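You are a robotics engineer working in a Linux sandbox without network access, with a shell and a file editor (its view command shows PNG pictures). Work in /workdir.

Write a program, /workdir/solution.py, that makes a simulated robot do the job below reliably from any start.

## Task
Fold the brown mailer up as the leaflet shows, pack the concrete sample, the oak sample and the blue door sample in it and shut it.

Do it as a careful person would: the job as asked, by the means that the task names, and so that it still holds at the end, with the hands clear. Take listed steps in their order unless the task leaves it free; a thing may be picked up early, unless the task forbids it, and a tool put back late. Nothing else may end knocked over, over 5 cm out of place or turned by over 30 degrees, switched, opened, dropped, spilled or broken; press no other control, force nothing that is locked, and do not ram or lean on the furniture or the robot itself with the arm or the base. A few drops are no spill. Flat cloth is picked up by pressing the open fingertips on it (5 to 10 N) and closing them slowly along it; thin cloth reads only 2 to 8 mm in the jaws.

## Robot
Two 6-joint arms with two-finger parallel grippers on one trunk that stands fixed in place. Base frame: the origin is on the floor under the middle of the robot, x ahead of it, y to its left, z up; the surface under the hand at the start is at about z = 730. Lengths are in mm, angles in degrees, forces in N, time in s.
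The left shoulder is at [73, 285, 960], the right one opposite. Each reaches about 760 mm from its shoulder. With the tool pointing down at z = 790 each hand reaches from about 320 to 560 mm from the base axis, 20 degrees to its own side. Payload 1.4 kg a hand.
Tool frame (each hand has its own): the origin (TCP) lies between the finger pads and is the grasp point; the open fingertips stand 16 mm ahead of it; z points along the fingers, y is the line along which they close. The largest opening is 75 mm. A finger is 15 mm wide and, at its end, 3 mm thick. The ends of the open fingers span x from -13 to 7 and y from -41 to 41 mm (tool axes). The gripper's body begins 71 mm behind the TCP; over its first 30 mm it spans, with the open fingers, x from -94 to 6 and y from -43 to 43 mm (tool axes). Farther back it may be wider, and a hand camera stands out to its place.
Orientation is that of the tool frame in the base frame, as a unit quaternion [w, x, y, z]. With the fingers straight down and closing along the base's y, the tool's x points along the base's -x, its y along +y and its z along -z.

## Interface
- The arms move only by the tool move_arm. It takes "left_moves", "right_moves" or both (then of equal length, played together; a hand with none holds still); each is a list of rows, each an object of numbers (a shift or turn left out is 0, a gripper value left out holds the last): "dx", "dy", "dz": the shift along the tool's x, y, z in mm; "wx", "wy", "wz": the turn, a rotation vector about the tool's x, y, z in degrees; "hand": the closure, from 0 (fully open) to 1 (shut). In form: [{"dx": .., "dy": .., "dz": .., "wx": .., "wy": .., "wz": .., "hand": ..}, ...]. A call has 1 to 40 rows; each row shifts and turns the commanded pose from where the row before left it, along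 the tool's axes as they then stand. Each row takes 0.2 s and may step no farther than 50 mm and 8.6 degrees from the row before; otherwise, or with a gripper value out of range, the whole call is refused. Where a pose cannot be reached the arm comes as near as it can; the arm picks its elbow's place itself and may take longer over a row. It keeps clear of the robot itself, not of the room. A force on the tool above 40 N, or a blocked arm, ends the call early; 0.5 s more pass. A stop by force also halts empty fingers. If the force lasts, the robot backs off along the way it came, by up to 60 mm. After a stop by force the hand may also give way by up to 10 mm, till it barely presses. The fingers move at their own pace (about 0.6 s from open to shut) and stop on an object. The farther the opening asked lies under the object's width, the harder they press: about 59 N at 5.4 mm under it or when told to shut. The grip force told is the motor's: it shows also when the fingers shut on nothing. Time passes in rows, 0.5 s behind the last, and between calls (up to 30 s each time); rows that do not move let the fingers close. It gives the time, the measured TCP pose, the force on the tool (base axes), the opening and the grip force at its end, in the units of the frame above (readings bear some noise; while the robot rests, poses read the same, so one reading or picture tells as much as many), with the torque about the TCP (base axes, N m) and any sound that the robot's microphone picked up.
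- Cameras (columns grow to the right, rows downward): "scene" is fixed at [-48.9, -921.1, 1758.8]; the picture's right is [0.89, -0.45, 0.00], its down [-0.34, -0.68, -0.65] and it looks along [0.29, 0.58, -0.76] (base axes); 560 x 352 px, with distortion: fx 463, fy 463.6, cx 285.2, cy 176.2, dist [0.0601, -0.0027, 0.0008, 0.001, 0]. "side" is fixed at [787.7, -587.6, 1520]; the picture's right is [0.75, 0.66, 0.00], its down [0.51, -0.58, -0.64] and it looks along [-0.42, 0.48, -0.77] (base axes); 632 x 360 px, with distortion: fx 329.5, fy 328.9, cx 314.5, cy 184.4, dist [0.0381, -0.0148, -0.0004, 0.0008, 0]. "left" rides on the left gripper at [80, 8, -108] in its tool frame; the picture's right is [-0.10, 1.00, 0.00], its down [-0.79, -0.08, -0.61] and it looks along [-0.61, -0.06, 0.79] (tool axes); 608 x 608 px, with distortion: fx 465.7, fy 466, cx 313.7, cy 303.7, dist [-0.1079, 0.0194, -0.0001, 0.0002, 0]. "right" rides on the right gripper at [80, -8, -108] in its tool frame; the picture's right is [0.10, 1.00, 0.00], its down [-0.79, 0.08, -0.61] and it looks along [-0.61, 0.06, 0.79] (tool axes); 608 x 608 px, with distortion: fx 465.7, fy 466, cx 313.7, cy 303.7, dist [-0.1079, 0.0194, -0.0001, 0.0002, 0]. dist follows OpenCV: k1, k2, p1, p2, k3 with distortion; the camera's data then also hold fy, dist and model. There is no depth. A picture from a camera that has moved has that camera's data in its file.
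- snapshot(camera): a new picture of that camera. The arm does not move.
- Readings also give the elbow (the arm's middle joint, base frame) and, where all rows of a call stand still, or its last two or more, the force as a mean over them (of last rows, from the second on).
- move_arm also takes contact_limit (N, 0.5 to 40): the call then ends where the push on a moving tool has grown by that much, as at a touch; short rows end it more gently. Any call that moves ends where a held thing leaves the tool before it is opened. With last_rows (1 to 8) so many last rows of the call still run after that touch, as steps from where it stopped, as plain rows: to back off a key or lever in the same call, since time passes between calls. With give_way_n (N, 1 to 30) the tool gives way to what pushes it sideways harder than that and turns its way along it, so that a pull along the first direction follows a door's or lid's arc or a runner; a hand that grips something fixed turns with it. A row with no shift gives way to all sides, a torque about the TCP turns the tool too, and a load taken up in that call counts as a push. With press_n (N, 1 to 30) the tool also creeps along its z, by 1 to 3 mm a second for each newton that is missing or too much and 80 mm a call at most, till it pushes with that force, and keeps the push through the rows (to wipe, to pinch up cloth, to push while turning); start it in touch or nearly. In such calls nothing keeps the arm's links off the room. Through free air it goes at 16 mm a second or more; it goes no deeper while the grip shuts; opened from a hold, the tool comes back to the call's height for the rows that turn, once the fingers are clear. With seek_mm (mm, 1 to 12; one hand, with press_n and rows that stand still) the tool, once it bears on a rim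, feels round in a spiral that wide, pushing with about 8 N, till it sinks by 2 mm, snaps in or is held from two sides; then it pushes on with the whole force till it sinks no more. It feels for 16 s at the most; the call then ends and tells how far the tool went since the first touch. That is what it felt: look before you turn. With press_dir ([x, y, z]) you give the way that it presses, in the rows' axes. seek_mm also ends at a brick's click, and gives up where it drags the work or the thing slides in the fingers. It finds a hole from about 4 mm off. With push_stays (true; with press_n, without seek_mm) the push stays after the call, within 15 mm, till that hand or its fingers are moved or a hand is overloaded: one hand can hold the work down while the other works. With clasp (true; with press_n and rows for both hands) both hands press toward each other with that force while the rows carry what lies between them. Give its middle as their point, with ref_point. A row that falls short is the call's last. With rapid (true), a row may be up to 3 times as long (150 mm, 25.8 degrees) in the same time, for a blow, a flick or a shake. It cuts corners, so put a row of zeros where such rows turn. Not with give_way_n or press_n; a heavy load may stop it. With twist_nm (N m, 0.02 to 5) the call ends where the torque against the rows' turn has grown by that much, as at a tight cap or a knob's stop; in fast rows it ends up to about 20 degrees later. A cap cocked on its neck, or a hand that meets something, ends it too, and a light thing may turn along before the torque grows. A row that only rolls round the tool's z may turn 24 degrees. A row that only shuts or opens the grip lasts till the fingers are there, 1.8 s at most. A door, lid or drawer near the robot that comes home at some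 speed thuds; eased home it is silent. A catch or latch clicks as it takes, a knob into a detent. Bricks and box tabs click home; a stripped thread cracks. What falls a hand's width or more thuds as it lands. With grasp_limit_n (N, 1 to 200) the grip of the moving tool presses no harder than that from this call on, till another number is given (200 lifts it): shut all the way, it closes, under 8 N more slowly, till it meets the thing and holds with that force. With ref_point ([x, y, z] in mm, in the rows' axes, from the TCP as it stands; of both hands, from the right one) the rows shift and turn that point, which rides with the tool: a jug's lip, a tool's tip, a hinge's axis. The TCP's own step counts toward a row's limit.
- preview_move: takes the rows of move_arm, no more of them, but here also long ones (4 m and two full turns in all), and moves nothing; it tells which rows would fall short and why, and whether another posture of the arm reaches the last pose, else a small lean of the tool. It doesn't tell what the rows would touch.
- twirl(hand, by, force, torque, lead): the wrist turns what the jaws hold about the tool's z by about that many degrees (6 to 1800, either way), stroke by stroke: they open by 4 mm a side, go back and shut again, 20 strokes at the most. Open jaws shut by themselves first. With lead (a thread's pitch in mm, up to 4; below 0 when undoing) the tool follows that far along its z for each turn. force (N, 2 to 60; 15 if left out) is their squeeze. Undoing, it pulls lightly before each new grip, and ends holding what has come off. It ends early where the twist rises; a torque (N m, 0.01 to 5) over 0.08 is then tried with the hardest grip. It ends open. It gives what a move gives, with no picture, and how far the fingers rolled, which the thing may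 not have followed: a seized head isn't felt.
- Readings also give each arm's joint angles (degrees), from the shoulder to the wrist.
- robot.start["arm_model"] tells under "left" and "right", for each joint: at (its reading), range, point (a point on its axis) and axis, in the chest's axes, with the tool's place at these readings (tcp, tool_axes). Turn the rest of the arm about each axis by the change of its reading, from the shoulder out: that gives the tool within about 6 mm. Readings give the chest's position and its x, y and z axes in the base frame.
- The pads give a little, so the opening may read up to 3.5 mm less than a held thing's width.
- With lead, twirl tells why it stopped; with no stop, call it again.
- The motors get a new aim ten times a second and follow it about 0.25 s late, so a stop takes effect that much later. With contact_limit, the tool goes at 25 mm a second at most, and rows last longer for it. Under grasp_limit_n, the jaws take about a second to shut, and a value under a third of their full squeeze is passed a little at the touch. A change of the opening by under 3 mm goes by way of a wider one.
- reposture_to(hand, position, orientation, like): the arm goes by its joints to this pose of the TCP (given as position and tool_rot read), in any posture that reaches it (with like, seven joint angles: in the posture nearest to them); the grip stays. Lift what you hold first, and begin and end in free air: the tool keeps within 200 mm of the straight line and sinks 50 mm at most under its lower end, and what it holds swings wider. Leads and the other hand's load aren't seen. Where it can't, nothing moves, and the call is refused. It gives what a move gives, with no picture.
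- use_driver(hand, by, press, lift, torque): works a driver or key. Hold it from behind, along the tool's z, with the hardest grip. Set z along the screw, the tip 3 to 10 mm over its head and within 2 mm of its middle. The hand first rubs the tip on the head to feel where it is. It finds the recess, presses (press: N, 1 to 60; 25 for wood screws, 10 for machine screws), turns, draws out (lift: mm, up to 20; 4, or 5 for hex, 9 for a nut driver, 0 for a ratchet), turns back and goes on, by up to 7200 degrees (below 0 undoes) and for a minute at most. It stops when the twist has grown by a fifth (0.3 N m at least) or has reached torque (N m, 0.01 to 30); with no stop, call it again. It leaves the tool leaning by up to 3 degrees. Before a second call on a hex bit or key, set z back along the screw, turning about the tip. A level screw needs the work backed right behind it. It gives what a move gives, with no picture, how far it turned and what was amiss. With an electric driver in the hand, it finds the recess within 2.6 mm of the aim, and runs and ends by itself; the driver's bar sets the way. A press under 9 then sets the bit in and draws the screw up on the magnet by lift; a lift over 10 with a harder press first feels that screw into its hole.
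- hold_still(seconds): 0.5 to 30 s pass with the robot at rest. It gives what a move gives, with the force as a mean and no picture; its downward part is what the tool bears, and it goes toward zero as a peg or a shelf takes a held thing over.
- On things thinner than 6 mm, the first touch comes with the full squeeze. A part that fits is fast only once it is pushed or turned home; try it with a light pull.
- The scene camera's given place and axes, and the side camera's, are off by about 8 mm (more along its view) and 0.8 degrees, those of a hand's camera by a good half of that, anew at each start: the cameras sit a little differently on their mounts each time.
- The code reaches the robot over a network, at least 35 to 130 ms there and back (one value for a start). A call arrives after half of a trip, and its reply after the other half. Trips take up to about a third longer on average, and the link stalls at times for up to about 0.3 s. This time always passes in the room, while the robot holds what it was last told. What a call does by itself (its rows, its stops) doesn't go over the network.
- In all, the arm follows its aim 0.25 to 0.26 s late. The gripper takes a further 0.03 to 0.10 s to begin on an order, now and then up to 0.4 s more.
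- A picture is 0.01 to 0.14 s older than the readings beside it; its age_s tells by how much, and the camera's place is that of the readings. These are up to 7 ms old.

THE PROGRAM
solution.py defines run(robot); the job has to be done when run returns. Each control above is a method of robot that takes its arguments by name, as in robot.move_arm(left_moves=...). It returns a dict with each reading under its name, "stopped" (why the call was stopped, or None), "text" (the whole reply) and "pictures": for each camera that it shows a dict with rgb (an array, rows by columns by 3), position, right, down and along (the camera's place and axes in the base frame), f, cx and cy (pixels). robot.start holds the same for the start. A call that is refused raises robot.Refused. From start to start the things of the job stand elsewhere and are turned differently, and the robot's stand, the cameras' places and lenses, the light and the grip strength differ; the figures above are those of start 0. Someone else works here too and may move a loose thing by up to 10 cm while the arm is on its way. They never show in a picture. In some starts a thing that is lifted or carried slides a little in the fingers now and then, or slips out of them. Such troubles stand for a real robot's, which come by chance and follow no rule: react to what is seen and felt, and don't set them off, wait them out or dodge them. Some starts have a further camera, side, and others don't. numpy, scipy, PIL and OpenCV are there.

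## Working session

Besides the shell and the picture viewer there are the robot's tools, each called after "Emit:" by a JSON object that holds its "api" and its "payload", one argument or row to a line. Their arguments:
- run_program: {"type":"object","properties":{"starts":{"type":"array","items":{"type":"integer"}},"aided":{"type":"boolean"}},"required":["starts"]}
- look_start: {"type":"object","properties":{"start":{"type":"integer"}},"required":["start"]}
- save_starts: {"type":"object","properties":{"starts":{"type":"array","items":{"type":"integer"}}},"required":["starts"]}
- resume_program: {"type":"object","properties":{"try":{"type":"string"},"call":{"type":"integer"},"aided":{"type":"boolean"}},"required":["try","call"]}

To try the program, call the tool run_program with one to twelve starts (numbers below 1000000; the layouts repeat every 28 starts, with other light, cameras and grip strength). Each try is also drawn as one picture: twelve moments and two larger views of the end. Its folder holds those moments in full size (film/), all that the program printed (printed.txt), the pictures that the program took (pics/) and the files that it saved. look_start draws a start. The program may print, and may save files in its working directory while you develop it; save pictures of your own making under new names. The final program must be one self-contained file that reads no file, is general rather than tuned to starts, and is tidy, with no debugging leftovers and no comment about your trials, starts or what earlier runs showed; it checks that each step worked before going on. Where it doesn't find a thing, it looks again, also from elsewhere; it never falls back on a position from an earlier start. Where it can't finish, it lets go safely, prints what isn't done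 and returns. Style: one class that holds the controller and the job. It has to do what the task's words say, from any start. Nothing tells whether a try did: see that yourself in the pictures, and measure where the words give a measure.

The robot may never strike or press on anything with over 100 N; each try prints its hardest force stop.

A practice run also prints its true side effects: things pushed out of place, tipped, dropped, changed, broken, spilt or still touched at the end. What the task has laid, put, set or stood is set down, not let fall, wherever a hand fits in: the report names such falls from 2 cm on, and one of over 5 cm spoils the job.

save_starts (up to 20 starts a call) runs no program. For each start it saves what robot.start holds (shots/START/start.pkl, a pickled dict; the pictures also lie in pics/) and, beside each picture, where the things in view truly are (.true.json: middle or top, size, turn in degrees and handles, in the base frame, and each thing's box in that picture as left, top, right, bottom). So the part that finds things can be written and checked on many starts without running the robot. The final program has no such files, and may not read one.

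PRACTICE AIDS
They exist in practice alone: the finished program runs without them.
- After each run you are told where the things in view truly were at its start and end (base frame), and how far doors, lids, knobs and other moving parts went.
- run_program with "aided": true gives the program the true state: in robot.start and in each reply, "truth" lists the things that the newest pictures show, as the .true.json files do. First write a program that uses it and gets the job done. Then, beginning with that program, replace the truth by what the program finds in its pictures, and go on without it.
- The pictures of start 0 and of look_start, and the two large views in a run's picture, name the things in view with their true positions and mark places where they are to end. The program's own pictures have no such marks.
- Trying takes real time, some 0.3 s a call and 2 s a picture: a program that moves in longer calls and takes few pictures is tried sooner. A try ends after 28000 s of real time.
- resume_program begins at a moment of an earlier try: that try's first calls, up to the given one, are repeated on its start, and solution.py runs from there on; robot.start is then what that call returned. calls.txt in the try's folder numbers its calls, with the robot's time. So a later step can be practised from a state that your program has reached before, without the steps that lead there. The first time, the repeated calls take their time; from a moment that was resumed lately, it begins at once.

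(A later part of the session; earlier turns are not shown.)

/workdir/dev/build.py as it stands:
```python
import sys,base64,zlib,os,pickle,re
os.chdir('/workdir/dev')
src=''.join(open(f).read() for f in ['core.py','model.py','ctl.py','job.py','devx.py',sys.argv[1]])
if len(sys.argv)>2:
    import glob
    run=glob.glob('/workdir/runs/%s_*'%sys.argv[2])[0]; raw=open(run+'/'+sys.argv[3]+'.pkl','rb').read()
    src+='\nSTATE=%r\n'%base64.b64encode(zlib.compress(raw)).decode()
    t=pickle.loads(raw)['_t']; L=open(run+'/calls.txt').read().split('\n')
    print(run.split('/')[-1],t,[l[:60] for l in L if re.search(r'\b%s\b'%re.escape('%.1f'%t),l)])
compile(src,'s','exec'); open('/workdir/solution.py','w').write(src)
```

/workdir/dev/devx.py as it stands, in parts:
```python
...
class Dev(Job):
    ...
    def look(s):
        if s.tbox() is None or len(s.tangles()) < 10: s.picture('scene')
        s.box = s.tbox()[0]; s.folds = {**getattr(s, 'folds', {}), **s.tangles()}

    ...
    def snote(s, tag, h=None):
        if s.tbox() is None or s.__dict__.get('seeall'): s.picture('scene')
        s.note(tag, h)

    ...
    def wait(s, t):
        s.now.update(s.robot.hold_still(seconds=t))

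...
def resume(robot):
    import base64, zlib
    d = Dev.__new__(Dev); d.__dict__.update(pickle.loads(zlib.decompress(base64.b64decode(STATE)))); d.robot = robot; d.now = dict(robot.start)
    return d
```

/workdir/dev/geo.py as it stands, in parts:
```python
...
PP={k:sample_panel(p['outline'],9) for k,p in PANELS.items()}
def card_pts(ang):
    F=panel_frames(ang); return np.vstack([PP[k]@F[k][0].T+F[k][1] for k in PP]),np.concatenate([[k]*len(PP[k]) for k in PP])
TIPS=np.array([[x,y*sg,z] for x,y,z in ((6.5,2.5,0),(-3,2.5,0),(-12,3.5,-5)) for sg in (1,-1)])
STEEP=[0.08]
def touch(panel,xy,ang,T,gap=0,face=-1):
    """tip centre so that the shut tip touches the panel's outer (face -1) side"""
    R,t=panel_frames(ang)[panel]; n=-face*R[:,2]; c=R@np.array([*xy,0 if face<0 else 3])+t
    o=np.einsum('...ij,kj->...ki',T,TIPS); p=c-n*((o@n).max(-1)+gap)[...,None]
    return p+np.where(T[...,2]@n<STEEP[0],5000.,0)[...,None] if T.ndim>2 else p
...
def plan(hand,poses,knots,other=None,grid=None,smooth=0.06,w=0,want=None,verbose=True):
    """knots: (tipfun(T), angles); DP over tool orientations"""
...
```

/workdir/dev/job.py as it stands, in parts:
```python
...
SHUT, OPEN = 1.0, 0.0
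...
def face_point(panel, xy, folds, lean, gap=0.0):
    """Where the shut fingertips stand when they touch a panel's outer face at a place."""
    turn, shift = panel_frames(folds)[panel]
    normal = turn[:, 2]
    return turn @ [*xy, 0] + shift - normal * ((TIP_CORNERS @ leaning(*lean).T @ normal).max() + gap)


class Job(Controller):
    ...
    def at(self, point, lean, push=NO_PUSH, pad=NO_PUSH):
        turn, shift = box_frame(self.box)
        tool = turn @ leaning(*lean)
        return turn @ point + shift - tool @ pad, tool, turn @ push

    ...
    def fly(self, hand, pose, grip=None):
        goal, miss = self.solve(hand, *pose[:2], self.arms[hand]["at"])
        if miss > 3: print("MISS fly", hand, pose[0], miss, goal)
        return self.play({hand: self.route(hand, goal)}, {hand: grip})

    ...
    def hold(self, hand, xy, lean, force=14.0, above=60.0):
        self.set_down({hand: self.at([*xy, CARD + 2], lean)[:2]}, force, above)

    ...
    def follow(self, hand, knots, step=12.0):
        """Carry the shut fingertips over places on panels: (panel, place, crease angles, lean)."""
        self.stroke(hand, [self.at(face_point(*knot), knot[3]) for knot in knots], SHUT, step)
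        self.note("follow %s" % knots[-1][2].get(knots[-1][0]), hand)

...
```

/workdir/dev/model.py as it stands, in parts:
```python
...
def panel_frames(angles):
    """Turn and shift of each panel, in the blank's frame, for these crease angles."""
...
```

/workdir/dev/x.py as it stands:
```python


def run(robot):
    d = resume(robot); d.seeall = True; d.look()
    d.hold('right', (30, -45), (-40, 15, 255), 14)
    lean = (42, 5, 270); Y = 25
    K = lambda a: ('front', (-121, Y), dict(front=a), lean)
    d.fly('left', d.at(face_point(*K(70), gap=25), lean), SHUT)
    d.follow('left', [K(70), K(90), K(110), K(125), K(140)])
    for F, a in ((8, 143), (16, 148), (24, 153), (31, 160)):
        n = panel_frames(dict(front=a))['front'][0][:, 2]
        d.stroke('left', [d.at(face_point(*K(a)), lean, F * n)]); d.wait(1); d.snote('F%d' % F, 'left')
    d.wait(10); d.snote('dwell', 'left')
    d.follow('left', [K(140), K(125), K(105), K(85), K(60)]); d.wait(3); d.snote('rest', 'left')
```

```bash
cd /workdir; ls runs/035_start17 runs/035_start17/film runs/035_start17/pics | head -60; cat runs/035_start17/printed.txt | tail -30; cat runs/034_start17/printed.txt | tail -22; cat shots/17/pics/000_scene.true.json | head -c 5000
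```

```text
runs/035_start17:
calls.txt
film
film.png
forked.pkl
peeledright.pkl
pics
printed.txt
solution.py

runs/035_start17/film:
00_507s.png
01_522s.png
02_525s.png
03_528s.png
04_533s.png
05_535s.png
06_550s.png
07_553s.png
08_554s.png
09_555s.png
10_557s.png
11_560s.png

runs/035_start17/pics:
321_scene.json
321_scene.png
323_scene.json
323_scene.png
326_scene.json
326_scene.png
330_scene.json
330_scene.png
332_scene.json
332_scene.png
335_scene.json
335_scene.png
341_scene.json
341_scene.png
343_scene.json
343_scene.png
345_scene.json
345_scene.png
347_scene.json
347_scene.png
349_scene.json
349_scene.png
350_right.json
350_right.png
351_side.json
351_side.png
in t522 r(2 -211 5) e(-0 4 1) F(5 -11 3) lid=0 
arc t525 r(2 -200 29) e(-0 3 -2) F(-2 -10 6) Ri=26 Rt=14 
off t528 r(2 -235 64) e(0 -4 -1) F(0 -1 -1) Ri=9 Rt=0 
edge height 11.941771783044342
in t532 r(1 -209 7) e(-1 5 1) F(-1 -14 2) Ri=10 
arc t535 r(1 -200 26) e(-1 4 -2) F(0 -9 6) Ri=30 Rt=11 
off t539 r(1 -235 61) e(-1 -3 -0) F(-0 -0 -1) Ri=11 Rt=0 
edge height 14.999412456198883
DUMP peeledright t540 Lfe=82 Ri=11 Lbe=84 front=71 back=56 Rfe=82 Rbe=86 
under t546 r(-8 -242 3) e(-0 -5 -1) F(-3 -1 1) Ri=12 Rbe=0 
fork (50, 9, 21, 48, 0) t550 r(-8 -174 116) e(-1 -5 -2) F(-0 -0 -1) Ri=22 Rt=9 Ro=45 Rbe=86 
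fork (86, 8, 22, 42, 40) t552 r(-8 -105 121) e(-1 -3 1) F(3 -2 0) Ri=19 Rt=7 front=70 Ro=86 Rfe=88 Rbe=87 
fork (86, 14, 40, 27, 75) t554 r(-8 -103 105) e(-2 -2 2) F(2 -1 2) Ri=24 Rt=11 Ro=93 Rfe=98 Rbe=95 
fork (86, 20, 68, 10, 75) t555 r(-8 -90 87) e(-0 -1 3) F(-2 -0 2) Ri=35 Rt=32 Ro=97 Rfe=109 Rbe=104 
fork (87, 28, 92, 0, 68) t556 r(-10 -87 73) e(-2 1 15) F(-0 -5 27) Rt=13 Ri=78 Rfe=110 Rbe=103 front=69 
DUMP forked t558 Rt=14 Ri=77 Ro=99 Lfe=82 Rfe=113 Lbe=84 Rbe=106 front=67 back=57 
Traceback (most recent call last):
  File "solution.py", line 962, in run
    d.glide('right', [d.fork('right', *row)]); d.wait(.5); d.snote('fork %s' % (row,), 'right'); print(d.now['right_grip_width'], d.now['right_grasp_force'])
    ~~~~~~~^^^^^^^^^^^^^^^^^^^^^^^^^^^^^^^^^^
  File "solution.py", line 829, in glide
    self.play({hand: path}, {hand: grips})
    ~~~~~~~~~^^^^^^^^^^^^^^^^^^^^^^^^^^^^^
  File "solution.py", line 426, in play
    raise Setback(reply["stopped"] or "a pose was out of reach")
<run_path>.Setback: stopped in row 3 (right hand): the force on the tool passed its limit at 48 N (the readings are from after the stop); the commanded pose is now the measured one
edge height 15.747193160785223
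under t544 r(-8 -243 4) e(0 -4 1) F(3 -4 -3) Ri=12 Rbe=0 
fork (50, 10, 13, 48, 0) t548 r(-8 -180 113) e(-0 -5 -2) F(2 -2 -2) Ri=22 Rt=9 Ro=42 Rbe=86 
fork (94, 12, 15, 42, 40) t552 r(-9 -89 120) e(-2 -2 2) F(1 -1 1) Rt=8 front=70 Ro=91 Rfe=91 Rbe=91 
fork (94, 28, 28, 25, 75) t553 r(-9 -83 99) e(-2 -0 4) F(-3 -0 2) Ri=32 Rt=16 Rfe=106 Ro=96 Rbe=101 
fork (93, 45, 45, 8, 75) t554 r(-9 -77 78) e(-2 -1 3) F(-4 -1 2) Ri=63 Rt=21 
fork (91, 55, 65, 0, 64) t556 r(-12 -73 67) e(-4 6 15) F(-2 -4 27) Rt=11 Ri=83 Rfe=107 front=69 
DUMP forked t557 Ri=82 Rt=11 Lfe=82 Ro=97 Rfe=109 Lbe=84 Rbe=103 front=68 back=57 
Traceback (most recent call last):
  File "solution.py", line 959, in run
    d.glide('right', [d.fork('right', *row)]); d.wait(.5); d.snote('fork %s' % (row,), 'right'); print(d.now['right_grip_width'])
    ~~~~~~~^^^^^^^^^^^^^^^^^^^^^^^^^^^^^^^^^^
  File "solution.py", line 829, in glide
    self.play({hand: path}, {hand: grips})
    ~~~~~~~~~^^^^^^^^^^^^^^^^^^^^^^^^^^^^^
  File "solution.py", line 426, in play
    raise Setback(reply["stopped"] or "a pose was out of reach")
<run_path>.Setback: stopped in row 3 (right hand): the force on the tool passed its limit at 49 N (the readings are from after the stop); the commanded pose is now the measured one
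{"time_s": 0.0, "things": [{"name": "brown mailer", "centre": [497.0, -192.0, 731.0], "size": [206.0, 123.0, 3.0], "yaw": 170.0, "tilt": 0, "foot_top_z": [730.0, 733.0], "box": [251, 124, 313, 159]}, {"name": "concrete sample", "centre": [383.0, 34.0, 738.0], "size": [48.0, 75.0, 16.0], "yaw": -111.0, "tilt": 0, "foot_top_z": [730.0, 746.0], "box": [286, 180, 312, 200]}, {"name": "brown mailer inside", "top": [496.0, -196.0, 733.0], "size": [162.0, 96.0], "yaw": 170.0}, {"name": "oak sample", "centre": [540.0, 173.0, 738.0], "size": [48.0, 75.0, 16.0], "yaw": -31.0, "tilt": 0, "foot_top_z": [730.0, 746.0], "box": [227, 204, 255, 225]}, {"name": "blue door sample", "centre": [514.0, 70.0, 738.0], "size": [48.0, 75.0, 16.0], "yaw": 167.0, "tilt": 0, "foot_top_z": [730.0, 746.0], "box": [247, 181, 270, 204]}, {"name": "soap pump", "centre": [390.0, 425.0, 778.0], "size": [25.0, 25.0, 79.0], "yaw": -90.0, "tilt": 0, "foot_top_z": [738.0, 817.0]}, {"name": "swivel spout", "centre": [509.0, 387.0, 842.0], "size": [25.0, 134.0, 216.0], "yaw": 50.0, "tilt": 2, "foot_top_z": [731.0, 952.0]}, {"name": "soap pump flange", "centre": [320.0, 425.0, 760.0], "size": [40.0, 40.0, 44.0], "yaw": -90.0, "tilt": 0, "foot_top_z": [738.0, 782.0], "box": [284, 308, 300, 322]}, {"name": "spout bush", "centre": [300.0, 325.0, 747.0], "size": [34.0, 34.0, 35.0], "yaw": -90.0, "tilt": 0, "foot_top_z": [730.0, 765.0], "box": [301, 270, 313, 285]}, {"name": "spout trim ring", "centre": [370.0, 325.0, 736.0], "size": [42.0, 42.0, 13.0], "yaw": -90.0, "tilt": 0, "foot_top_z": [730.0, 743.0], "box": [274, 266, 289, 283]}, {"name": "soap nozzle", "centre": [461.0, 311.0, 742.0], "size": [25.0, 68.0, 24.0], "yaw": 80.0, "tilt": 0, "foot_top_z": [730.0, 754.0]}, {"name": "brown mailer right inner wall", "centre":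 [281.0, -154.0, 731.0], "handles": [[253.0, -150.0, 731.0]], "moves": "turns", "axis": [0.17, 0.99, 0.0], "pivot": [316.0, -161.0, 731.0], "now": 0.0, "shut_open": [90.0, 0.0], "box": [322, 143, 350, 170]}, {"name": "brown mailer right wall top", "centre": [320.0, -161.0, 731.0], "moves": "turns", "axis": [0.17, 0.99, 0.0], "pivot": [323.0, -162.0, 731.0], "now": 0.0, "shut_open": [90.0, 0.0], "box": [321, 142, 332, 164]}, {"name": "brown mailer right outer wall", "centre": [359.0, -168.0, 731.0], "moves": "turns", "axis": [0.17, 0.99, 0.0], "pivot": [395.0, -174.0, 731.0], "now": 0.0, "shut_open": [90.0, 0.0], "box": [302, 137, 331, 165]}, {"name": "brown mailer right front ear", "centre": [388.0, -75.0, 731.0], "handles": [[366.0, -75.0, 731.0]], "moves": "turns", "axis": [0.17, 0.99, 0.0], "pivot": [415.0, -77.0, 731.0], "now": -0.0, "shut_open": [90.0, 0.0], "box": [293, 160, 314, 175]}, {"name": "brown mailer right back ear", "centre": [355.0, -265.0, 731.0], "handles": [[334.0, -258.0, 731.0]], "moves": "turns", "axis": [0.17, 0.99, 0.0], "pivot": [382.0, -272.0, 731.0], "now": 0.0, "shut_open": [90.0, 0.0], "box": [313, 126, 331, 140]}]}
```

```bash
cd /workdir/dev; python build.py x.py 030 front
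```

```text
030_start17 281.6 ['144 281.6 s hold_still']
```

```bash
cd /workdir/dev; sed -i 's/Y = 25/Y = -45/' x.py; python build.py x.py 030 front
```

```text
030_start17 281.6 ['144 281.6 s hold_still']
```

Emit:
{"api": "resume_program", "payload": {
  "try": "030_start17",
  "call": 144,
  "aided": true
}}

```text
start 17: the program ran to its end; ended at 318 s after 21 calls; force stops 0; side effects: sample mailer is still touched; picture: runs/037_start17/film.png
truly, at the start (base frame, mm): brown mailer middle [497.0, -192.0, 731.0], turned 170.0 degrees; concrete sample middle [383.0, 34.0, 738.0], turned -111.0 degrees; brown mailer inside top [496.0, -196.0, 733.0], turned 170.0 degrees; oak sample middle [540.0, 173.0, 738.0], turned -31.0 degrees; blue door sample middle [514.0, 70.0, 738.0], turned 167.0 degrees; soap pump middle [390.0, 425.0, 778.0], turned -90.0 degrees; swivel spout middle [509.0, 387.0, 842.0], turned 50.0 degrees; soap pump flange middle [320.0, 425.0, 760.0], turned -90.0 degrees; spout bush middle [300.0, 325.0, 747.0], turned -90.0 degrees; spout trim ring middle [370.0, 325.0, 736.0], turned -90.0 degrees; soap nozzle middle [461.0, 311.0, 742.0], turned 80.0 degrees; brown mailer right inner wall middle [281.0, -154.0, 731.0], turned to 0.0 degrees (shut 90.0, open 0.0); brown mailer right wall top middle [320.0, -161.0, 731.0], turned to 0.0 degrees (shut 90.0, open 0.0); brown mailer right outer wall middle [359.0, -168.0, 731.0], turned to 0.0 degrees (shut 90.0, open 0.0); brown mailer right front ear middle [388.0, -75.0, 731.0], turned to -0.0 degrees (shut 90.0, open 0.0); brown mailer right back ear middle [355.0, -265.0, 731.0], turned to 0.0 degrees (shut 90.0, open 0.0)
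truly, at the end (base frame, mm): brown mailer middle [452.0, -93.0, 731.0], turned 156.0 degrees; concrete sample middle [371.0, 193.0, 738.0], turned -98.0 degrees; brown mailer inside top [450.0, -96.0, 733.0], turned 156.0 degrees; oak sample middle [554.0, 219.0, 738.0], turned -45.0 degrees; blue door sample middle [476.0, 188.0, 738.0], turned 168.0 degrees; brown mailer front wall middle [475.0, -41.0, 767.0], turned to 97.0 degrees (shut 90.0, open 0.0); brown mailer back wall middle [412.0, -183.0, 731.0], turned to 0.0 degrees (shut 90.0, open 0.0); brown mailer right front ear middle [374.0, 26.0, 769.0], turned to -45.2 degrees (shut 90.0, open 0.0); brown mailer right back ear middle [296.0, -130.0, 732.0], turned to 0.1 degrees (shut 90.0, open 0.0); brown mailer right outer wall middle [324.0, -36.0, 732.0], turned to 0.0 degrees (shut 90.0, open 0.0); brown mailer lid middle [373.0, -271.0, 732.0], turned to 0.0 degrees (shut 90.0, open 0.0); brown mailer right lid wing middle [264.0, -223.0, 732.0], turned to 0.4 degrees (shut 90.0, open 0.0); brown mailer left front ear middle [592.0, -71.0, 769.0], turned to -45.2 degrees (shut 90.0, open 0.0); brown mailer right inner wall middle [251.0, -4.0, 732.0], turned to -0.0 degrees (shut 90.0, open 0.0); brown mailer left back ear middle [529.0, -233.0, 732.0], turned to 0.1 degrees (shut 90.0, open 0.0); brown mailer left outer wall middle [580.0, -149.0, 732.0], turned to 0.0 degrees (shut 90.0, open 0.0)
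truly, parts that move: brown mailer right inner wall turns from 90 (shut) to 0 (open) degrees: 0 at the start, 0 to 0 on the way, -0 at the end; brown mailer right wall top turns from 90 (shut) to 0 (open) degrees: 0 at the start, 0 to 0 on the way, -0 at the end; brown mailer right outer wall turns from 90 (shut) to 0 (open) degrees: 0 at the start, 0 to 0 on the way, 0 at the end; brown mailer right front ear turns from 90 (shut) to 0 (open) degrees: -0 at the start, -78.9 to -0 on the way, -45.2 at the end; brown mailer right back ear turns from 90 (shut) to 0 (open) degrees: 0 at the start, 0 to 0.1 on the way, 0.1 at the end; brown mailer back wall turns from 90 (shut) to 0 (open) degrees: -0 at the start, -0 to -0 on the way, 0 at the end; brown mailer front wall turns from 90 (shut) to 0 (open) degrees: 70.4 at the start, 70.4 to 162 on the way, 97 at the end; brown mailer right lid wing turns from 90 (shut) to 0 (open) degrees: 0.5 at the start, 0.4 to 0.5 on the way, 0.4 at the end
follow 140 t288 l(-23 -42 41) e(-6 3 -0) F(-3 -3 2) front=134 
F8 t290 l(-19 -42 36) e(-3 3 -3) F(-5 2 7) front=140 Rfe=-10 Lfe=-10 
F16 t293 l(-14 -43 28) e(-2 2 -7) F(-7 -0 13) front=148 Rfe=-28 Lfe=-28 
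F24 t296 l(-10 -43 17) e(-0 2 -14) F(-6 1 15) front=160 Rfe=-75 Lfe=-75 
F31 t299 l(-9 -47 11) e(-3 -2 -14) F(-10 1 29) front=162 Rfe=-79 Lfe=-79 
dwell t310 l(-9 -47 11) e(-3 -1 -14) F(-8 2 27)  
follow 60 t314 l(-97 -42 50) e(-2 3 -1) F(0 -5 0) front=97 Rfe=-45 Lfe=-45 
rest t318 l(-97 -42 49) e(-2 3 -2) F(0 -3 0)
```

```bash
cd /workdir/dev; cat > x.py <<'EOF'


def run(robot):
    d = resume(robot); d.seeall = True; d.look()
    d.hold('right', (30, -45), (-40, 15, 255), 14)
    lean = (42, 5, 270); Y = -45
    K = lambda a: ('front', (-121, Y), dict(front=a), lean)
    d.fly('left', d.at(face_point(*K(70), gap=25), lean), SHUT)
    d.follow('left', [K(70), K(90)])
    for T in (0.5, 10, 20, 30, 60):
        d.follow('left', [K(110), K(125), K(142)])
        for k in range(int(T // 30)): d.wait(30)
        if T % 30: d.wait(T % 30)
        d.snote('dwell %s' % T, 'left')
        d.follow('left', [K(125), K(105), K(85), K(60)]); d.wait(1); d.snote('rest', 'left')
    d.wait(30); d.snote('rest30', 'left')
EOF
python build.py x.py 030 front
```

```text
030_start17 281.6 ['144 281.6 s hold_still']
```

Emit:
{"api": "resume_program", "payload": {
  "try": "030_start17",
  "call": 144,
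  "aided": true
}}

```text
start 17: the program ran to its end; ended at 475 s after 37 calls; force stops 0; side effects: sample mailer is still touched; picture: runs/038_start17/film.png
truly, at the start (base frame, mm): brown mailer middle [497.0, -192.0, 731.0], turned 170.0 degrees; concrete sample middle [383.0, 34.0, 738.0], turned -111.0 degrees; brown mailer inside top [496.0, -196.0, 733.0], turned 170.0 degrees; oak sample middle [540.0, 173.0, 738.0], turned -31.0 degrees; blue door sample middle [514.0, 70.0, 738.0], turned 167.0 degrees; soap pump middle [390.0, 425.0, 778.0], turned -90.0 degrees; swivel spout middle [509.0, 387.0, 842.0], turned 50.0 degrees; soap pump flange middle [320.0, 425.0, 760.0], turned -90.0 degrees; spout bush middle [300.0, 325.0, 747.0], turned -90.0 degrees; spout trim ring middle [370.0, 325.0, 736.0], turned -90.0 degrees; soap nozzle middle [461.0, 311.0, 742.0], turned 80.0 degrees; brown mailer right inner wall middle [281.0, -154.0, 731.0], turned to 0.0 degrees (shut 90.0, open 0.0); brown mailer right wall top middle [320.0, -161.0, 731.0], turned to 0.0 degrees (shut 90.0, open 0.0); brown mailer right outer wall middle [359.0, -168.0, 731.0], turned to 0.0 degrees (shut 90.0, open 0.0); brown mailer right front ear middle [388.0, -75.0, 731.0], turned to -0.0 degrees (shut 90.0, open 0.0); brown mailer right back ear middle [355.0, -265.0, 731.0], turned to 0.0 degrees (shut 90.0, open 0.0)
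truly, at the end (base frame, mm): brown mailer middle [452.0, -92.0, 731.0], turned 156.0 degrees; concrete sample middle [371.0, 193.0, 738.0], turned -98.0 degrees; brown mailer inside top [451.0, -96.0, 733.0], turned 156.0 degrees; oak sample middle [554.0, 219.0, 738.0], turned -45.0 degrees; blue door sample middle [476.0, 188.0, 738.0], turned 168.0 degrees; brown mailer front wall middle [480.0, -30.0, 767.0], turned to 80.4 degrees (shut 90.0, open 0.0); brown mailer back wall middle [412.0, -182.0, 731.0], turned to 0.0 degrees (shut 90.0, open 0.0); brown mailer right back ear middle [296.0, -129.0, 732.0], turned to 0.1 degrees (shut 90.0, open 0.0); brown mailer right front ear middle [363.0, 22.0, 766.0], turned to -1.1 degrees (shut 90.0, open 0.0); brown mailer right outer wall middle [324.0, -35.0, 732.0], turned to 0.0 degrees (shut 90.0, open 0.0); brown mailer lid middle [373.0, -270.0, 732.0], turned to -0.0 degrees (shut 90.0, open 0.0); brown mailer right lid wing middle [264.0, -222.0, 732.0], turned to 0.4 degrees (shut 90.0, open 0.0); brown mailer left front ear middle [596.0, -82.0, 766.0], turned to -1.1 degrees (shut 90.0, open 0.0); brown mailer right inner wall middle [252.0, -3.0, 732.0], turned to -0.0 degrees (shut 90.0, open 0.0); brown mailer left back ear middle [530.0, -232.0, 732.0], turned to 0.1 degrees (shut 90.0, open 0.0); brown mailer left outer wall middle [580.0, -149.0, 732.0], turned to 0.0 degrees (shut 90.0, open 0.0)
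truly, parts that move: brown mailer right inner wall turns from 90 (shut) to 0 (open) degrees: 0 at the start, 0 to 0 on the way, -0 at the end; brown mailer right wall top turns from 90 (shut) to 0 (open) degrees: 0 at the start, 0 to 0 on the way, -0 at the end; brown mailer right outer wall turns from 90 (shut) to 0 (open) degrees: 0 at the start, 0 to 0 on the way, 0 at the end; brown mailer right front ear turns from 90 (shut) to 0 (open) degrees: -0 at the start, -4.9 to -0 on the way, -1.1 at the end; brown mailer right back ear turns from 90 (shut) to 0 (open) degrees: 0 at the start, 0 to 0.1 on the way, 0.1 at the end; brown mailer back wall turns from 90 (shut) to 0 (open) degrees: -0 at the start, -0 to -0 on the way, 0 at the end; brown mailer front wall turns from 90 (shut) to 0 (open) degrees: 70.4 at the start, 70.4 to 137.3 on the way, 80.4 at the end; brown mailer right lid wing turns from 90 (shut) to 0 (open) degrees: 0.5 at the start, 0.4 to 0.5 on the way, 0.4 at the end
follow 90 t286 l(-69 -42 58) e(-4 3 -3) F(-1 3 -1) front=84 
follow 142 t288 l(-22 -43 39) e(-6 2 -1) F(-5 1 4) front=136 Rfe=-2 Lfe=-2 
dwell 0.5 t289 l(-22 -43 39) e(-6 2 -1) F(-4 2 3) Rfe=-3 Lfe=-3 
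follow 60 t292 l(-97 -41 51) e(-2 4 -0) F(0 -2 0) front=75 Rfe=0 Lfe=0 
rest t294 l(-97 -41 51) e(-2 4 -0) F(0 -3 -0)  
follow 142 t296 l(-24 -43 37) e(-8 2 -3) F(-6 1 4) front=136 Rfe=-2 Lfe=-2 
dwell 10 t307 l(-24 -43 37) e(-8 2 -3) F(-5 0 2) Rfe=-4 Lfe=-4 
follow 60 t310 l(-98 -41 49) e(-3 4 -2) F(0 -3 2) front=80 Rfe=0 Lfe=0 
rest t311 l(-98 -41 49) e(-3 4 -2) F(2 -3 -0)  
follow 142 t314 l(-24 -43 38) e(-8 2 -2) F(-4 0 2) front=136 Rfe=-2 Lfe=-2 
dwell 20 t334 l(-24 -43 38) e(-8 2 -2) F(-4 -1 3) Rfe=-3 Lfe=-3 
follow 60 t337 l(-98 -41 50) e(-3 4 -2) F(1 -5 0) front=80 Rfe=0 Lfe=0 
rest t338 l(-97 -42 49) e(-3 3 -2) F(-0 1 -1)  
follow 142 t341 l(-23 -43 38) e(-7 2 -2) F(-5 -3 3) front=136 Rfe=-3 Lfe=-3 
dwell 30 t372 l(-22 -43 37) e(-6 2 -3) F(-5 -1 3) front=137 Rfe=-5 Lfe=-5 
follow 60 t374 l(-96 -40 49) e(-1 5 -2) F(0 -2 1) front=80 Rfe=0 Lfe=0 
rest t376 l(-96 -40 49) e(-1 5 -2) F(-0 -0 1)  
follow 142 t378 l(-24 -42 38) e(-8 3 -2) F(-4 1 4) front=136 Rfe=-2 Lfe=-2 
dwell 60 t440 l(-23 -42 37) e(-8 3 -2) F(-4 -0 3) front=137 Rfe=-4 Lfe=-4 
follow 60 t442 l(-96 -42 50) e(-1 3 -1) F(0 -2 0) front=80 Rfe=0 Lfe=0 
rest t444 l(-96 -42 50) e(-1 3 -1) F(-0 -3 0)  
rest30 t475 l(-96 -42 49) e(-1 3 -2) F(1 0 1)
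```

```bash
cd /workdir; cat runs/038*/printed.txt
```

```text
follow 90 t286 l(-69 -42 58) e(-4 3 -3) F(-1 3 -1) front=84 
follow 142 t288 l(-22 -43 39) e(-6 2 -1) F(-5 1 4) front=136 Rfe=-2 Lfe=-2 
dwell 0.5 t289 l(-22 -43 39) e(-6 2 -1) F(-4 2 3) Rfe=-3 Lfe=-3 
follow 60 t292 l(-97 -41 51) e(-2 4 -0) F(0 -2 0) front=75 Rfe=0 Lfe=0 
rest t294 l(-97 -41 51) e(-2 4 -0) F(0 -3 -0)  
follow 142 t296 l(-24 -43 37) e(-8 2 -3) F(-6 1 4) front=136 Rfe=-2 Lfe=-2 
dwell 10 t307 l(-24 -43 37) e(-8 2 -3) F(-5 0 2) Rfe=-4 Lfe=-4 
follow 60 t310 l(-98 -41 49) e(-3 4 -2) F(0 -3 2) front=80 Rfe=0 Lfe=0 
rest t311 l(-98 -41 49) e(-3 4 -2) F(2 -3 -0)  
follow 142 t314 l(-24 -43 38) e(-8 2 -2) F(-4 0 2) front=136 Rfe=-2 Lfe=-2 
dwell 20 t334 l(-24 -43 38) e(-8 2 -2) F(-4 -1 3) Rfe=-3 Lfe=-3 
follow 60 t337 l(-98 -41 50) e(-3 4 -2) F(1 -5 0) front=80 Rfe=0 Lfe=0 
rest t338 l(-97 -42 49) e(-3 3 -2) F(-0 1 -1)  
follow 142 t341 l(-23 -43 38) e(-7 2 -2) F(-5 -3 3) front=136 Rfe=-3 Lfe=-3 
dwell 30 t372 l(-22 -43 37) e(-6 2 -3) F(-5 -1 3) front=137 Rfe=-5 Lfe=-5 
follow 60 t374 l(-96 -40 49) e(-1 5 -2) F(0 -2 1) front=80 Rfe=0 Lfe=0 
rest t376 l(-96 -40 49) e(-1 5 -2) F(-0 -0 1)  
follow 142 t378 l(-24 -42 38) e(-8 3 -2) F(-4 1 4) front=136 Rfe=-2 Lfe=-2 
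dwell 60 t440 l(-23 -42 37) e(-8 3 -2) F(-4 -0 3) front=137 Rfe=-4 Lfe=-4 
follow 60 t442 l(-96 -42 50) e(-1 3 -1) F(0 -2 0) front=80 Rfe=0 Lfe=0 
rest t444 l(-96 -42 50) e(-1 3 -1) F(-0 -3 0)  
rest30 t475 l(-96 -42 49) e(-1 3 -2) F(1 0 1)  
```

```bash
cd /workdir/dev; cat p3.py; cat ../runs/032*/printed.txt | cut -c1-150 | head -70; tail -22 ../runs/032*/solution.py | cut -c1-200 | head -20; cat ../runs/031*/printed.txt | cut -c1-150 | head -40
```

```text
from geo import *
B=dict(back=68,lid=8,tuck=17,front=70)
R=[(430,-100,-32),(460,-100,-32)]; L=[(430,-100,27),(460,-100,27)]
for hand,s,wall,sx,P in (('right',-1,'back',1,R),('left',1,'front',-1,R),('left',1,'back',1,L),('right',-1,'front',-1,L)):
    print(hand,wall); n=hand[0].upper()+'_'+wall+'_ear'
    plan(hand,P,[K(hand+' '+wall+' ear',(sx*(61.5+h),s*(100+r)),**{n:e},**B) for e,h,r in ((0,24,46),(25,24,46),(55,24,46),(90,24,45),(125,24,45),(150,24,45),(175,24,45))],smooth=0.1,grid=(np.arange(-50,51,10),np.arange(-50,51,10),np.arange(0,360,15)))
    o=OTHER[hand] if 0 else {'left':'right','right':'left'}[hand]
    static(o,P,(-5,-s*150,4),[A(**B)],n=2,skip=('floor',o+' outer',o+' top',o+' inner'))
    B[n]=89
pinched t363 r(-71 -32 43) e(1 -4 0) F(0 -1 -1) front=76 back=65 
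carried t368 r(-72 -31 45) e(0 -3 2) F(-0 1 -0) box(-2 1 0) tilt0 front=70 back=64 
DUMP r t371 box(-2 1 0) tilt0 front=70 back=64 lid=8 tuck=17 
route left 0 0
route right 0 0
ready t387 r(85 -150 17) e(-1 -4 1) F(-2 -1 1) front=0 lid=0 tuck=0 
follow [55, 0.4, 0.1, -0.1, 64.2, -0.8, 0.4, 7.7, -1.2, 70.5, 17.1, 0.1, -0.8, -0.8, -0.0, 0.7] t389 r(47 -137 38) e(5 -4 0) F(3 -1 -3) box(0 0 0) til
follow [125, 0.4, 0.1, -0.1, 64.2, -0.8, 0.4, 7.7, -1.2, 70.5, 17.1, 0.1, -0.8, -0.8, -0.0, 0.7] t391 r(34 -83 40) e(-1 -5 -1) F(-1 -1 -0) Rbe=119 bac
follow [176, 0.4, 0.1, -0.1, 64.2, -0.8, 0.4, 7.7, -1.2, 70.5, 17.1, 0.1, -0.8, -0.8, -0.0, 0.7] t392 r(65 -58 25) e(-1 -4 -1) F(-2 -1 2) Rbe=170 back
follow [90, 0.4, 0.1, -0.1, 64.2, -0.8, 0.4, 7.7, -1.2, 70.5, 17.1, 0.1, -0.8, -0.8, -0.0, 0.7] t394 r(32 -110 45) e(2 -2 2) F(0 -1 -2) Rbe=88 lid=0 f
done t398 Rbe=87 
ready t407 l(-79 149 20) e(4 3 0) F(1 0 1) front=70 
follow [87.2, 0.4, 0.1, -0.1, 64.2, -0.8, 0.4, 7.7, -1.2, 70.5, 17.1, -0.0, 0.9, 55, -0.0, 0.8] t408 l(-40 136 32) e(-2 4 -3) F(-4 1 0) front=73 Lfe=4
follow [87.2, 0.4, 0.1, -0.1, 64.2, -0.8, 0.4, 7.7, -1.2, 70.5, 17.1, -0.0, 0.9, 125, -0.0, 0.8] t410 l(-25 86 37) e(4 6 -1) F(0 1 0) Lfe=114 front=67
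follow [87.2, 0.4, 0.1, -0.1, 64.2, -0.8, 0.4, 7.7, -1.2, 70.5, 17.1, -0.0, 0.9, 176, -0.0, 0.8] t412 l(-54 60 24) e(8 5 -3) F(-1 0 1) Lfe=163 front=6
follow [87.2, 0.4, 0.1, -0.1, 64.2, -0.8, 0.4, 7.7, -1.2, 70.5, 17.1, -0.0, 0.9, 90, -0.0, 0.8] t414 l(-23 110 36) e(3 2 -3) F(3 1 -1) Lfe=88 back=0 
route left 0 0
DUMP two t422 Rbe=87 front=61 back=58 lid=8 tuck=17 
pinched t430 r(-69 -31 45) e(3 -3 2) F(0 0 0) box(2 0 -1) tilt0 front=75 back=57 lid=7 tuck=0 Lfe=84 
carried t435 r(-73 -30 43) e(-1 -2 0) F(-0 1 -1) box(2 -0 -1) tilt0 front=71 
DUMP l t437 box(2 -0 -1) tilt0 front=71 Rbe=87 Lfe=84 back=57 lid=7 
route left 0 0
ready t454 l(94 146 15) e(7 -0 2) F(-2 4 6) front=0 lid=0 
follow [87.0, 0.4, 0.1, 1.1, 56.8, -0.8, 0.4, 7.0, 55, 70.8, 17.1, 0.2, 0.9, 83.5, -0.0, 0.8] t456 l(54 134 35) e(8 2 -5) F(3 -0 -2) back=74 Lbe=35 
follow [87.0, 0.4, 0.1, 1.1, 56.8, -0.8, 0.4, 7.0, 125, 70.8, 17.1, 0.2, 0.9, 83.5, -0.0, 0.8] t458 l(47 83 38) e(6 7 -5) F(-1 6 0) box(16 -7 -5) tilt
follow [87.0, 0.4, 0.1, 1.1, 56.8, -0.8, 0.4, 7.0, 176, 70.8, 17.1, 0.2, 0.9, 83.5, -0.0, 0.8] t459 l(73 55 23) e(3 1 -2) F(1 -1 2) box(16 -7 -5) tilt
follow [87.0, 0.4, 0.1, 1.1, 56.8, -0.8, 0.4, 7.0, 90, 70.8, 17.1, 0.2, 0.9, 83.5, -0.0, 0.8] t462 l(40 104 43) e(4 -0 -4) F(2 -2 -2) box(16 -7 -5) ti
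done t465 box(16 -7 -5) tilt0 Lfe=83 Rbe=87 Lbe=78 Lw=57 
ready t476 r(-84 -149 21) e(-2 -3 1) F(2 -2 -0) Lw=0 front=71 
follow [87.0, 0.4, -0.0, 1.2, 56.8, 55, 56.9, 7.0, 78.3, 70.8, 17.1, 0.0, 0.8, 83.4, -0.0, 0.7] t478 r(-42 -137 35) e(-4 -5 -0) F(-2 0 -0) front=75 Rf
follow [87.0, 0.4, -0.0, 1.2, 56.8, 125, 56.9, 7.0, 78.3, 70.8, 17.1, 0.0, 0.8, 83.4, -0.0, 0.7] t479 r(-28 -86 39) e(1 -6 1) F(-0 -1 0) Rfe=116 front
follow [87.0, 0.4, -0.0, 1.2, 56.8, 176, 56.9, 7.0, 78.3, 70.8, 17.1, 0.0, 0.8, 83.4, -0.0, 0.7] t481 r(-58 -58 29) e(3 -4 2) F(2 -1 -0) Rfe=165 front
follow [87.0, 0.4, -0.0, 1.2, 56.8, 90, 56.9, 7.0, 78.3, 70.8, 17.1, 0.0, 0.8, 83.4, -0.0, 0.7] t483 r(-27 -111 40) e(-1 -3 1) F(2 -1 0) Rfe=87 back=0
route left 0 0
DUMP ears t494 Rfe=84 front=60 
            s.park([h])
        print('cal', s.box, s.tbox(), [(x['match'], round(x['miss'], 1)) for x in s.sights]); print(s.arms['left']['error']); print(s.arms['right']['error'])

    def dump(s, name):
        d = {k: v for k, v in s.__dict__.items() if k not in ('robot', 'now')}; d['_t'] = s.now['time']
        pickle.dump(d, open(name + '.pkl', 'wb')); s.note('DUMP ' + name)


def resume(robot):
    import base64, zlib
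    d = Dev.__new__(Dev); d.__dict__.update(pickle.loads(zlib.decompress(base64.b64decode(STATE)))); d.robot = robot; d.now = dict(robot.start)
    return d


def run(robot):
    d = resume(robot); d.seeall = True
    d.carry(np.array([440, -100, -29.])); d.picture('scene'); d.wait(.5); d.dump('r')
    d.fold_ear('right', 'back'); d.picture('scene'); d.note('done'); d.fold_ear('left', 'front'); d.look(); d.park(['left']); d.picture('scene'); d.wait(.5); d.dump('two')
    d.carry(np.array([440, -100, 27.])); d.picture('scene'); d.wait(.5); d.dump('l')
    d.fold_ear('left', 'back'); d.picture('scene'); d.note('done'); d.fold_ear('right', 'front'); d.look(); d.park(); d.picture('scene'); d.wait(.5); d.dump('ears')
route left 0 0
MISS fly right [436.8  10.8 840.2] 12.93701021803198 [ 43.8  77.8   9.   86.5 115.7  67.7]
route right 0 0
pinched t291 r(-69 -27 46) e(3 1 3) F(-7 3 1) box(6 -1 0) tilt0 front=75 
carried t296 r(-69 -29 45) e(3 -1 2) F(1 -1 -1) box(5 -1 -1) tilt0 front=70 
DUMP p1b t299 box(5 -1 -1) tilt0 front=70 
route left 13 2
under t314 r(312 -36 4) e(7 -1 -0) F(6 -1 0) tuck=17 
follow [40, 16, 24] t318 r(205 -35 189) e(7 0 -1) F(4 3 -1) tuck=24 lid=14 back=39 
follow [108, 17, 24] t322 r(-62 -36 198) e(3 -1 3) F(2 -2 -1) tuck=21 lid=10 back=0 
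follow [135, 18, 24] t324 r(-137 -36 117) e(4 -1 4) F(1 0 2) lid=16 Lbe=-2 
follow [143, 18, 23] t325 r(-151 -36 89) e(3 -1 4) F(0 1 3) lid=24 Lbe=-4 
follow [64, 0, 17] t329 r(161 -35 219) e(2 0 2) F(2 4 0) tuck=17 lid=8 Lbe=0 back=70 
route left 6 3
DUMP walls t339 tuck=17 lid=8 back=70 
route right 0 0
pinched t346 r(-68 -29 43) e(4 -1 1) F(-1 1 -1) box(2 -2 0) tilt0 tuck=0 back=68 front=76 
carried t351 r(-72 -32 46) e(-0 -4 3) F(-0 -0 1) box(-1 -1 -1) tilt0 front=70 back=66 
DUMP p2 t358 box(-1 -1 -1) tilt0 tuck=17 
```

```bash
cd /workdir/dev; python - <<'EOF'
s=open('geo.py').read()
s=s.replace("""def card_pts(ang):
    F=panel_frames(ang);""","""VARY=[]
def card_pts(ang):
    P,N=card_pts1(ang)
    for ch,names in VARY:
        p,n=card_pts1({**ang,**ch}); k=np.isin(n,names); P,N=np.vstack([P,p[k]]),np.r_[N,n[k]]
    return P,N
def card_pts1(ang):
    F=panel_frames(ang);""")
open('geo.py','w').write(s)
EOF
cat > p3.py <<'EOF'
from geo import *
B=dict(back=80,lid=8,tuck=17,front=80)
for b in (66,94): VARY.append((dict(back=b),['lid','tuck','left wing','right wing']))
R=[(430,-100,-32),(455,-100,-26)]; L=[(430,-100,30),(455,-100,24)]
for hand,s,wall,sx,P in (('right',-1,'back',1,R),('left',1,'front',-1,R),('left',1,'back',1,L),('right',-1,'front',-1,L)):
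    print(hand,wall); n=hand[0].upper()+'_'+wall+'_ear'
    plan(hand,P,[K(hand+' '+wall+' ear',(sx*(61.5+h),s*(100+r)),**{n:e},**{**B,wall:w}) for e,h,r,w in ((0,24,46,78),(25,24,46,84),(55,24,46,86),(90,24,45,82),(125,24,45,76),(148,24,45,73),(166,24,45,72))],smooth=0.1,grid=(np.arange(-56,57,8),np.arange(-56,57,8),np.arange(0,360,15)))
    B[n]=89
EOF
time python p3.py
```

```text
right back
0 [  74.7 -146.    23.2] (-24, 56, 195) m31 cl2 right back ear tg14 oc99 [-19.  52. 103.  31. 147.  -5.]
1 [  51.9 -145.1   26.6] (0, 56, 195) m33 cl3 right back ear tg25 oc99 [-18.  38. 131.  -9. 144.   9.]
2 [  29.8 -132.5   27.8] (40, 56, 180) m13 cl4 right back ear tg23 oc99 [ -8.  40. 161. -75. 121.  40.]
3 [  20.3 -104.9   31.5] (56, 32, 180) m14 cl4 right wing tg4 oc99 [ 28.  30. 161. -63.  59.  45.]
4 [ 28.6 -78.5  34.4] (56, 8, 195) m37 cl0 front tg8 oc99 [ 37.  29. 138. -21.  42.  39.]
5 [ 43.2 -63.5  32.2] (48, 32, 255) m33 cl-1 front tg34 oc99 [ 33.  31. 142. -39.  63. -22.]
6 [ 56.3 -56.9  28.4] (56, 40, 255) m31 cl4 front tg11 oc99 [ 33.  38. 144. -56.  60. -26.]
cost 82.7
left front
0 [-73.2 146.   23.5] (24, -24, 255) m48 cl2 left front ear tg36 oc99 [-16.  46. 102.  15.  62. -64.]
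1 [-49.1 143.8  26.9] (16, -16, 255) m47 cl2 left front ear tg48 oc99 [-20.  50.  87.  30.  72. -65.]
2 [-29.8 132.4  27.8] (8, -16, 255) m39 cl3 left front ear tg49 oc99 [-23.  60.  65.  49.  73. -66.]
3 [-20.3 108.1  31.5] (8, -16, 255) m37 cl4 left front ear tg52 oc99 [-26.  61.  63.  50.  73. -69.]
4 [-27.1  80.7  34.8] (0, -16, 255) m16 cl3 left wing tg56 oc99 [-29.  69.  48.  65.  74. -72.]
5 [-39.8  65.7  33.2] (0, -16, 255) m26 cl4 left front ear tg54 oc99 [-30.  64.  57.  59.  74. -73.]
6 [-52.9  57.8  29.5] (0, -16, 255) m33 cl4 left front ear tg50 oc99 [-31.  61.  65.  55.  74. -74.]
cost 7.2
left back
0 [ 78.5 146.   22.4] (-32, -56, 30) m19 cl-3 left back ear tg2 oc99 [-18.  39. 129. -22.  40.  86.]
1 [ 54.8 146.5  26.3] (-8, -56, 30) m30 cl-0 left back ear tg25 oc99 [-28.  36. 145. -51.  60.  78.]
2 [ 30.2 133.1  27.7] (8, -56, 45) m29 cl0 left back ear tg22 oc99 [-39.  36. 146. -58.  77.  59.]
3 [ 20.3 108.3  31.5] (24, -40, 60) m47 cl0 left front ear tg46 oc99 [-51.  34. 128. -24. 103.  44.]
4 [25.6 82.9 35.2] (32, 0, 90) m35 cl-0 left back ear tg55 oc99 [-54.  62.  62.  52. 122.   7.]
5 [40.9 65.  32.9] (40, 0, 90) m23 cl2 left back ear tg50 oc99 [-55.  69.  52.  54. 130.   6.]
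6 [55.6 57.1 28.7] (48, 0, 90) m18 cl5 left back ear tg37 oc99 [-56.  74.  48.  53. 138.   7.]
cost 80.3
right front
0 [ -73.2 -146.    23.5] (24, 24, 105) m56 cl2 right front ear tg34 oc99 [-12.  46. 101.  31. 122.  33.]
1 [ -49.1 -143.8   26.9] (16, 16, 105) m52 cl2 right front ear tg47 oc99 [ -6.  46.  95.  36. 112.  39.]
2 [ -29.8 -132.4   27.8] (8, 16, 105) m40 cl3 right front ear tg48 oc99 [ -2.  52.  81.  48. 108.  43.]
3 [ -20.3 -108.2   31.5] (0, 16, 105) m29 cl3 right wing tg52 oc99 [  3.  57.  71.  59. 104.  47.]
4 [-27.1 -80.7  34.8] (0, 16, 105) m33 cl3 right wing tg55 oc99 [  6.  53.  79.  55. 105.  50.]
5 [-39.8 -65.7  33.2] (0, 16, 105) m37 cl4 right front ear tg54 oc99 [  7.  49.  86.  51. 105.  51.]
6 [-52.9 -57.8  29.5] (0, 16, 105) m40 cl4 right front ear tg50 oc99 [  7.  47.  92.  48. 105.  51.]
cost 7.2
real	0m37.586s
user	0m29.566s
sys	0m11.735s
```

```bash
cd /workdir/dev; python - <<'EOF'
s=open('geo.py').read()
s=s.replace("""    for ch,names in VARY:
""","""    for ch,names in VARY+ang.get('vary',[]):
""")
open('geo.py','w').write(s)
EOF
cat > p3.py <<'EOF'
from geo import *
B=dict(back=80,lid=8,tuck=17,front=80)
N=['lid','tuck','left wing','right wing']
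R=[(430,-100,-32),(455,-100,-26)]; L=[(430,-100,30),(455,-100,24)]
B['R_front_ear']=0
for hand,s,wall,sx,P in (('right',-1,'back',1,R),('left',1,'back',1,L)):
    print(hand,wall); n=hand[0].upper()+'_'+wall+'_ear'
    plan(hand,P,[K(hand+' '+wall+' ear',(sx*(61.5+h),s*(100+r)),**{n:e},**{**B,wall:w},vary=[(dict(back=w+d),N) for d in (-8,5)]) for e,h,r,w in ((0,24,46,78),(25,24,46,82),(55,24,46,84),(75,24,46,83),(95,24,45,81),(125,24,45,76),(148,24,45,73),(166,24,45,72))],smooth=0.1,grid=(np.arange(-56,57,8),np.arange(-56,57,8),np.arange(0,360,15)))
    B[n]=89
EOF
time python p3.py
```

```text
right back
0 [  74.6 -146.    23.2] (-24, 40, 165) m30 cl2 right back ear tg4 oc99 [-17.  53.  96.  42. 132.  26.]
1 [  52.9 -145.1   26.9] (0, 40, 150) m45 cl1 right wing tg22 oc99 [-16.  35. 130.   2. 128.  51.]
2 [  31.  -132.7   28.8] (16, 40, 135) m25 cl3 right wing tg23 oc99 [-10.  29. 150. -29. 120.  75.]
3 [  22.3 -119.5   30.5] (24, 32, 120) m18 cl4 right back ear tg34 oc99 [  0.  24. 157. -37. 103.  97.]
4 [  20.3 -103.5   32.3] (32, 32, 120) m15 cl4 right back ear tg36 oc99 [  8.  26. 160. -48.  93. 101.]
5 [ 28.6 -78.5  34.4] (40, 32, 120) m13 cl4 right front ear tg38 oc99 [ 16.  30. 158. -53.  82. 105.]
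6 [ 43.4 -63.4  32.1] (48, 32, 120) m14 cl5 right front ear tg34 oc99 [ 21.  35. 155. -60.  72. 104.]
7 [ 55.7 -57.1  28.6] (48, 32, 120) m15 cl-2 right wing tg31 oc99 [ 19.  37. 152. -59.  73. 103.]
cost 50.4
left back
0 [ 74.7 146.   23.2] (-24, -48, 165) m40 cl2 left back ear tg20 oc99 [-13.  48. 110.  -1.  44. -38.]
1 [ 53.  145.2  26.9] (0, -48, 180) m43 cl2 left back ear tg35 oc99 [-19.  38. 132. -30.  61. -60.]
2 [ 30.6 132.2  28.9] (24, -56, 180) m26 cl5 left back ear tg24 oc99 [-29.  41. 145. -62.  78. -65.]
3 [ 21.9 117.8  30.5] (48, -56, 180) m20 cl5 left wing tg14 oc99 [-43.  41. 146. -68. 108. -63.]
4 [20.7 99.9 32.3] (48, -40, 165) m46 cl4 left back ear tg14 oc99 [-51.  35. 129. -30. 125. -52.]
5 [28.5 78.7 34.5] (40, -32, 135) m58 cl2 left front ear tg35 oc99 [-51.  39. 112.  -8. 120. -26.]
6 [43.  63.6 32.2] (40, -40, 120) m61 cl3 left front ear tg24 oc99 [-49.  41. 114. -19. 115.  -9.]
7 [55.4 57.2 28.7] (32, -32, 105) m67 cl3 lid tg45 oc99 [-47.  44. 102.  -3. 111.   5.]
cost 57.6
real	0m24.041s
user	0m20.174s
sys	0m6.224s
```

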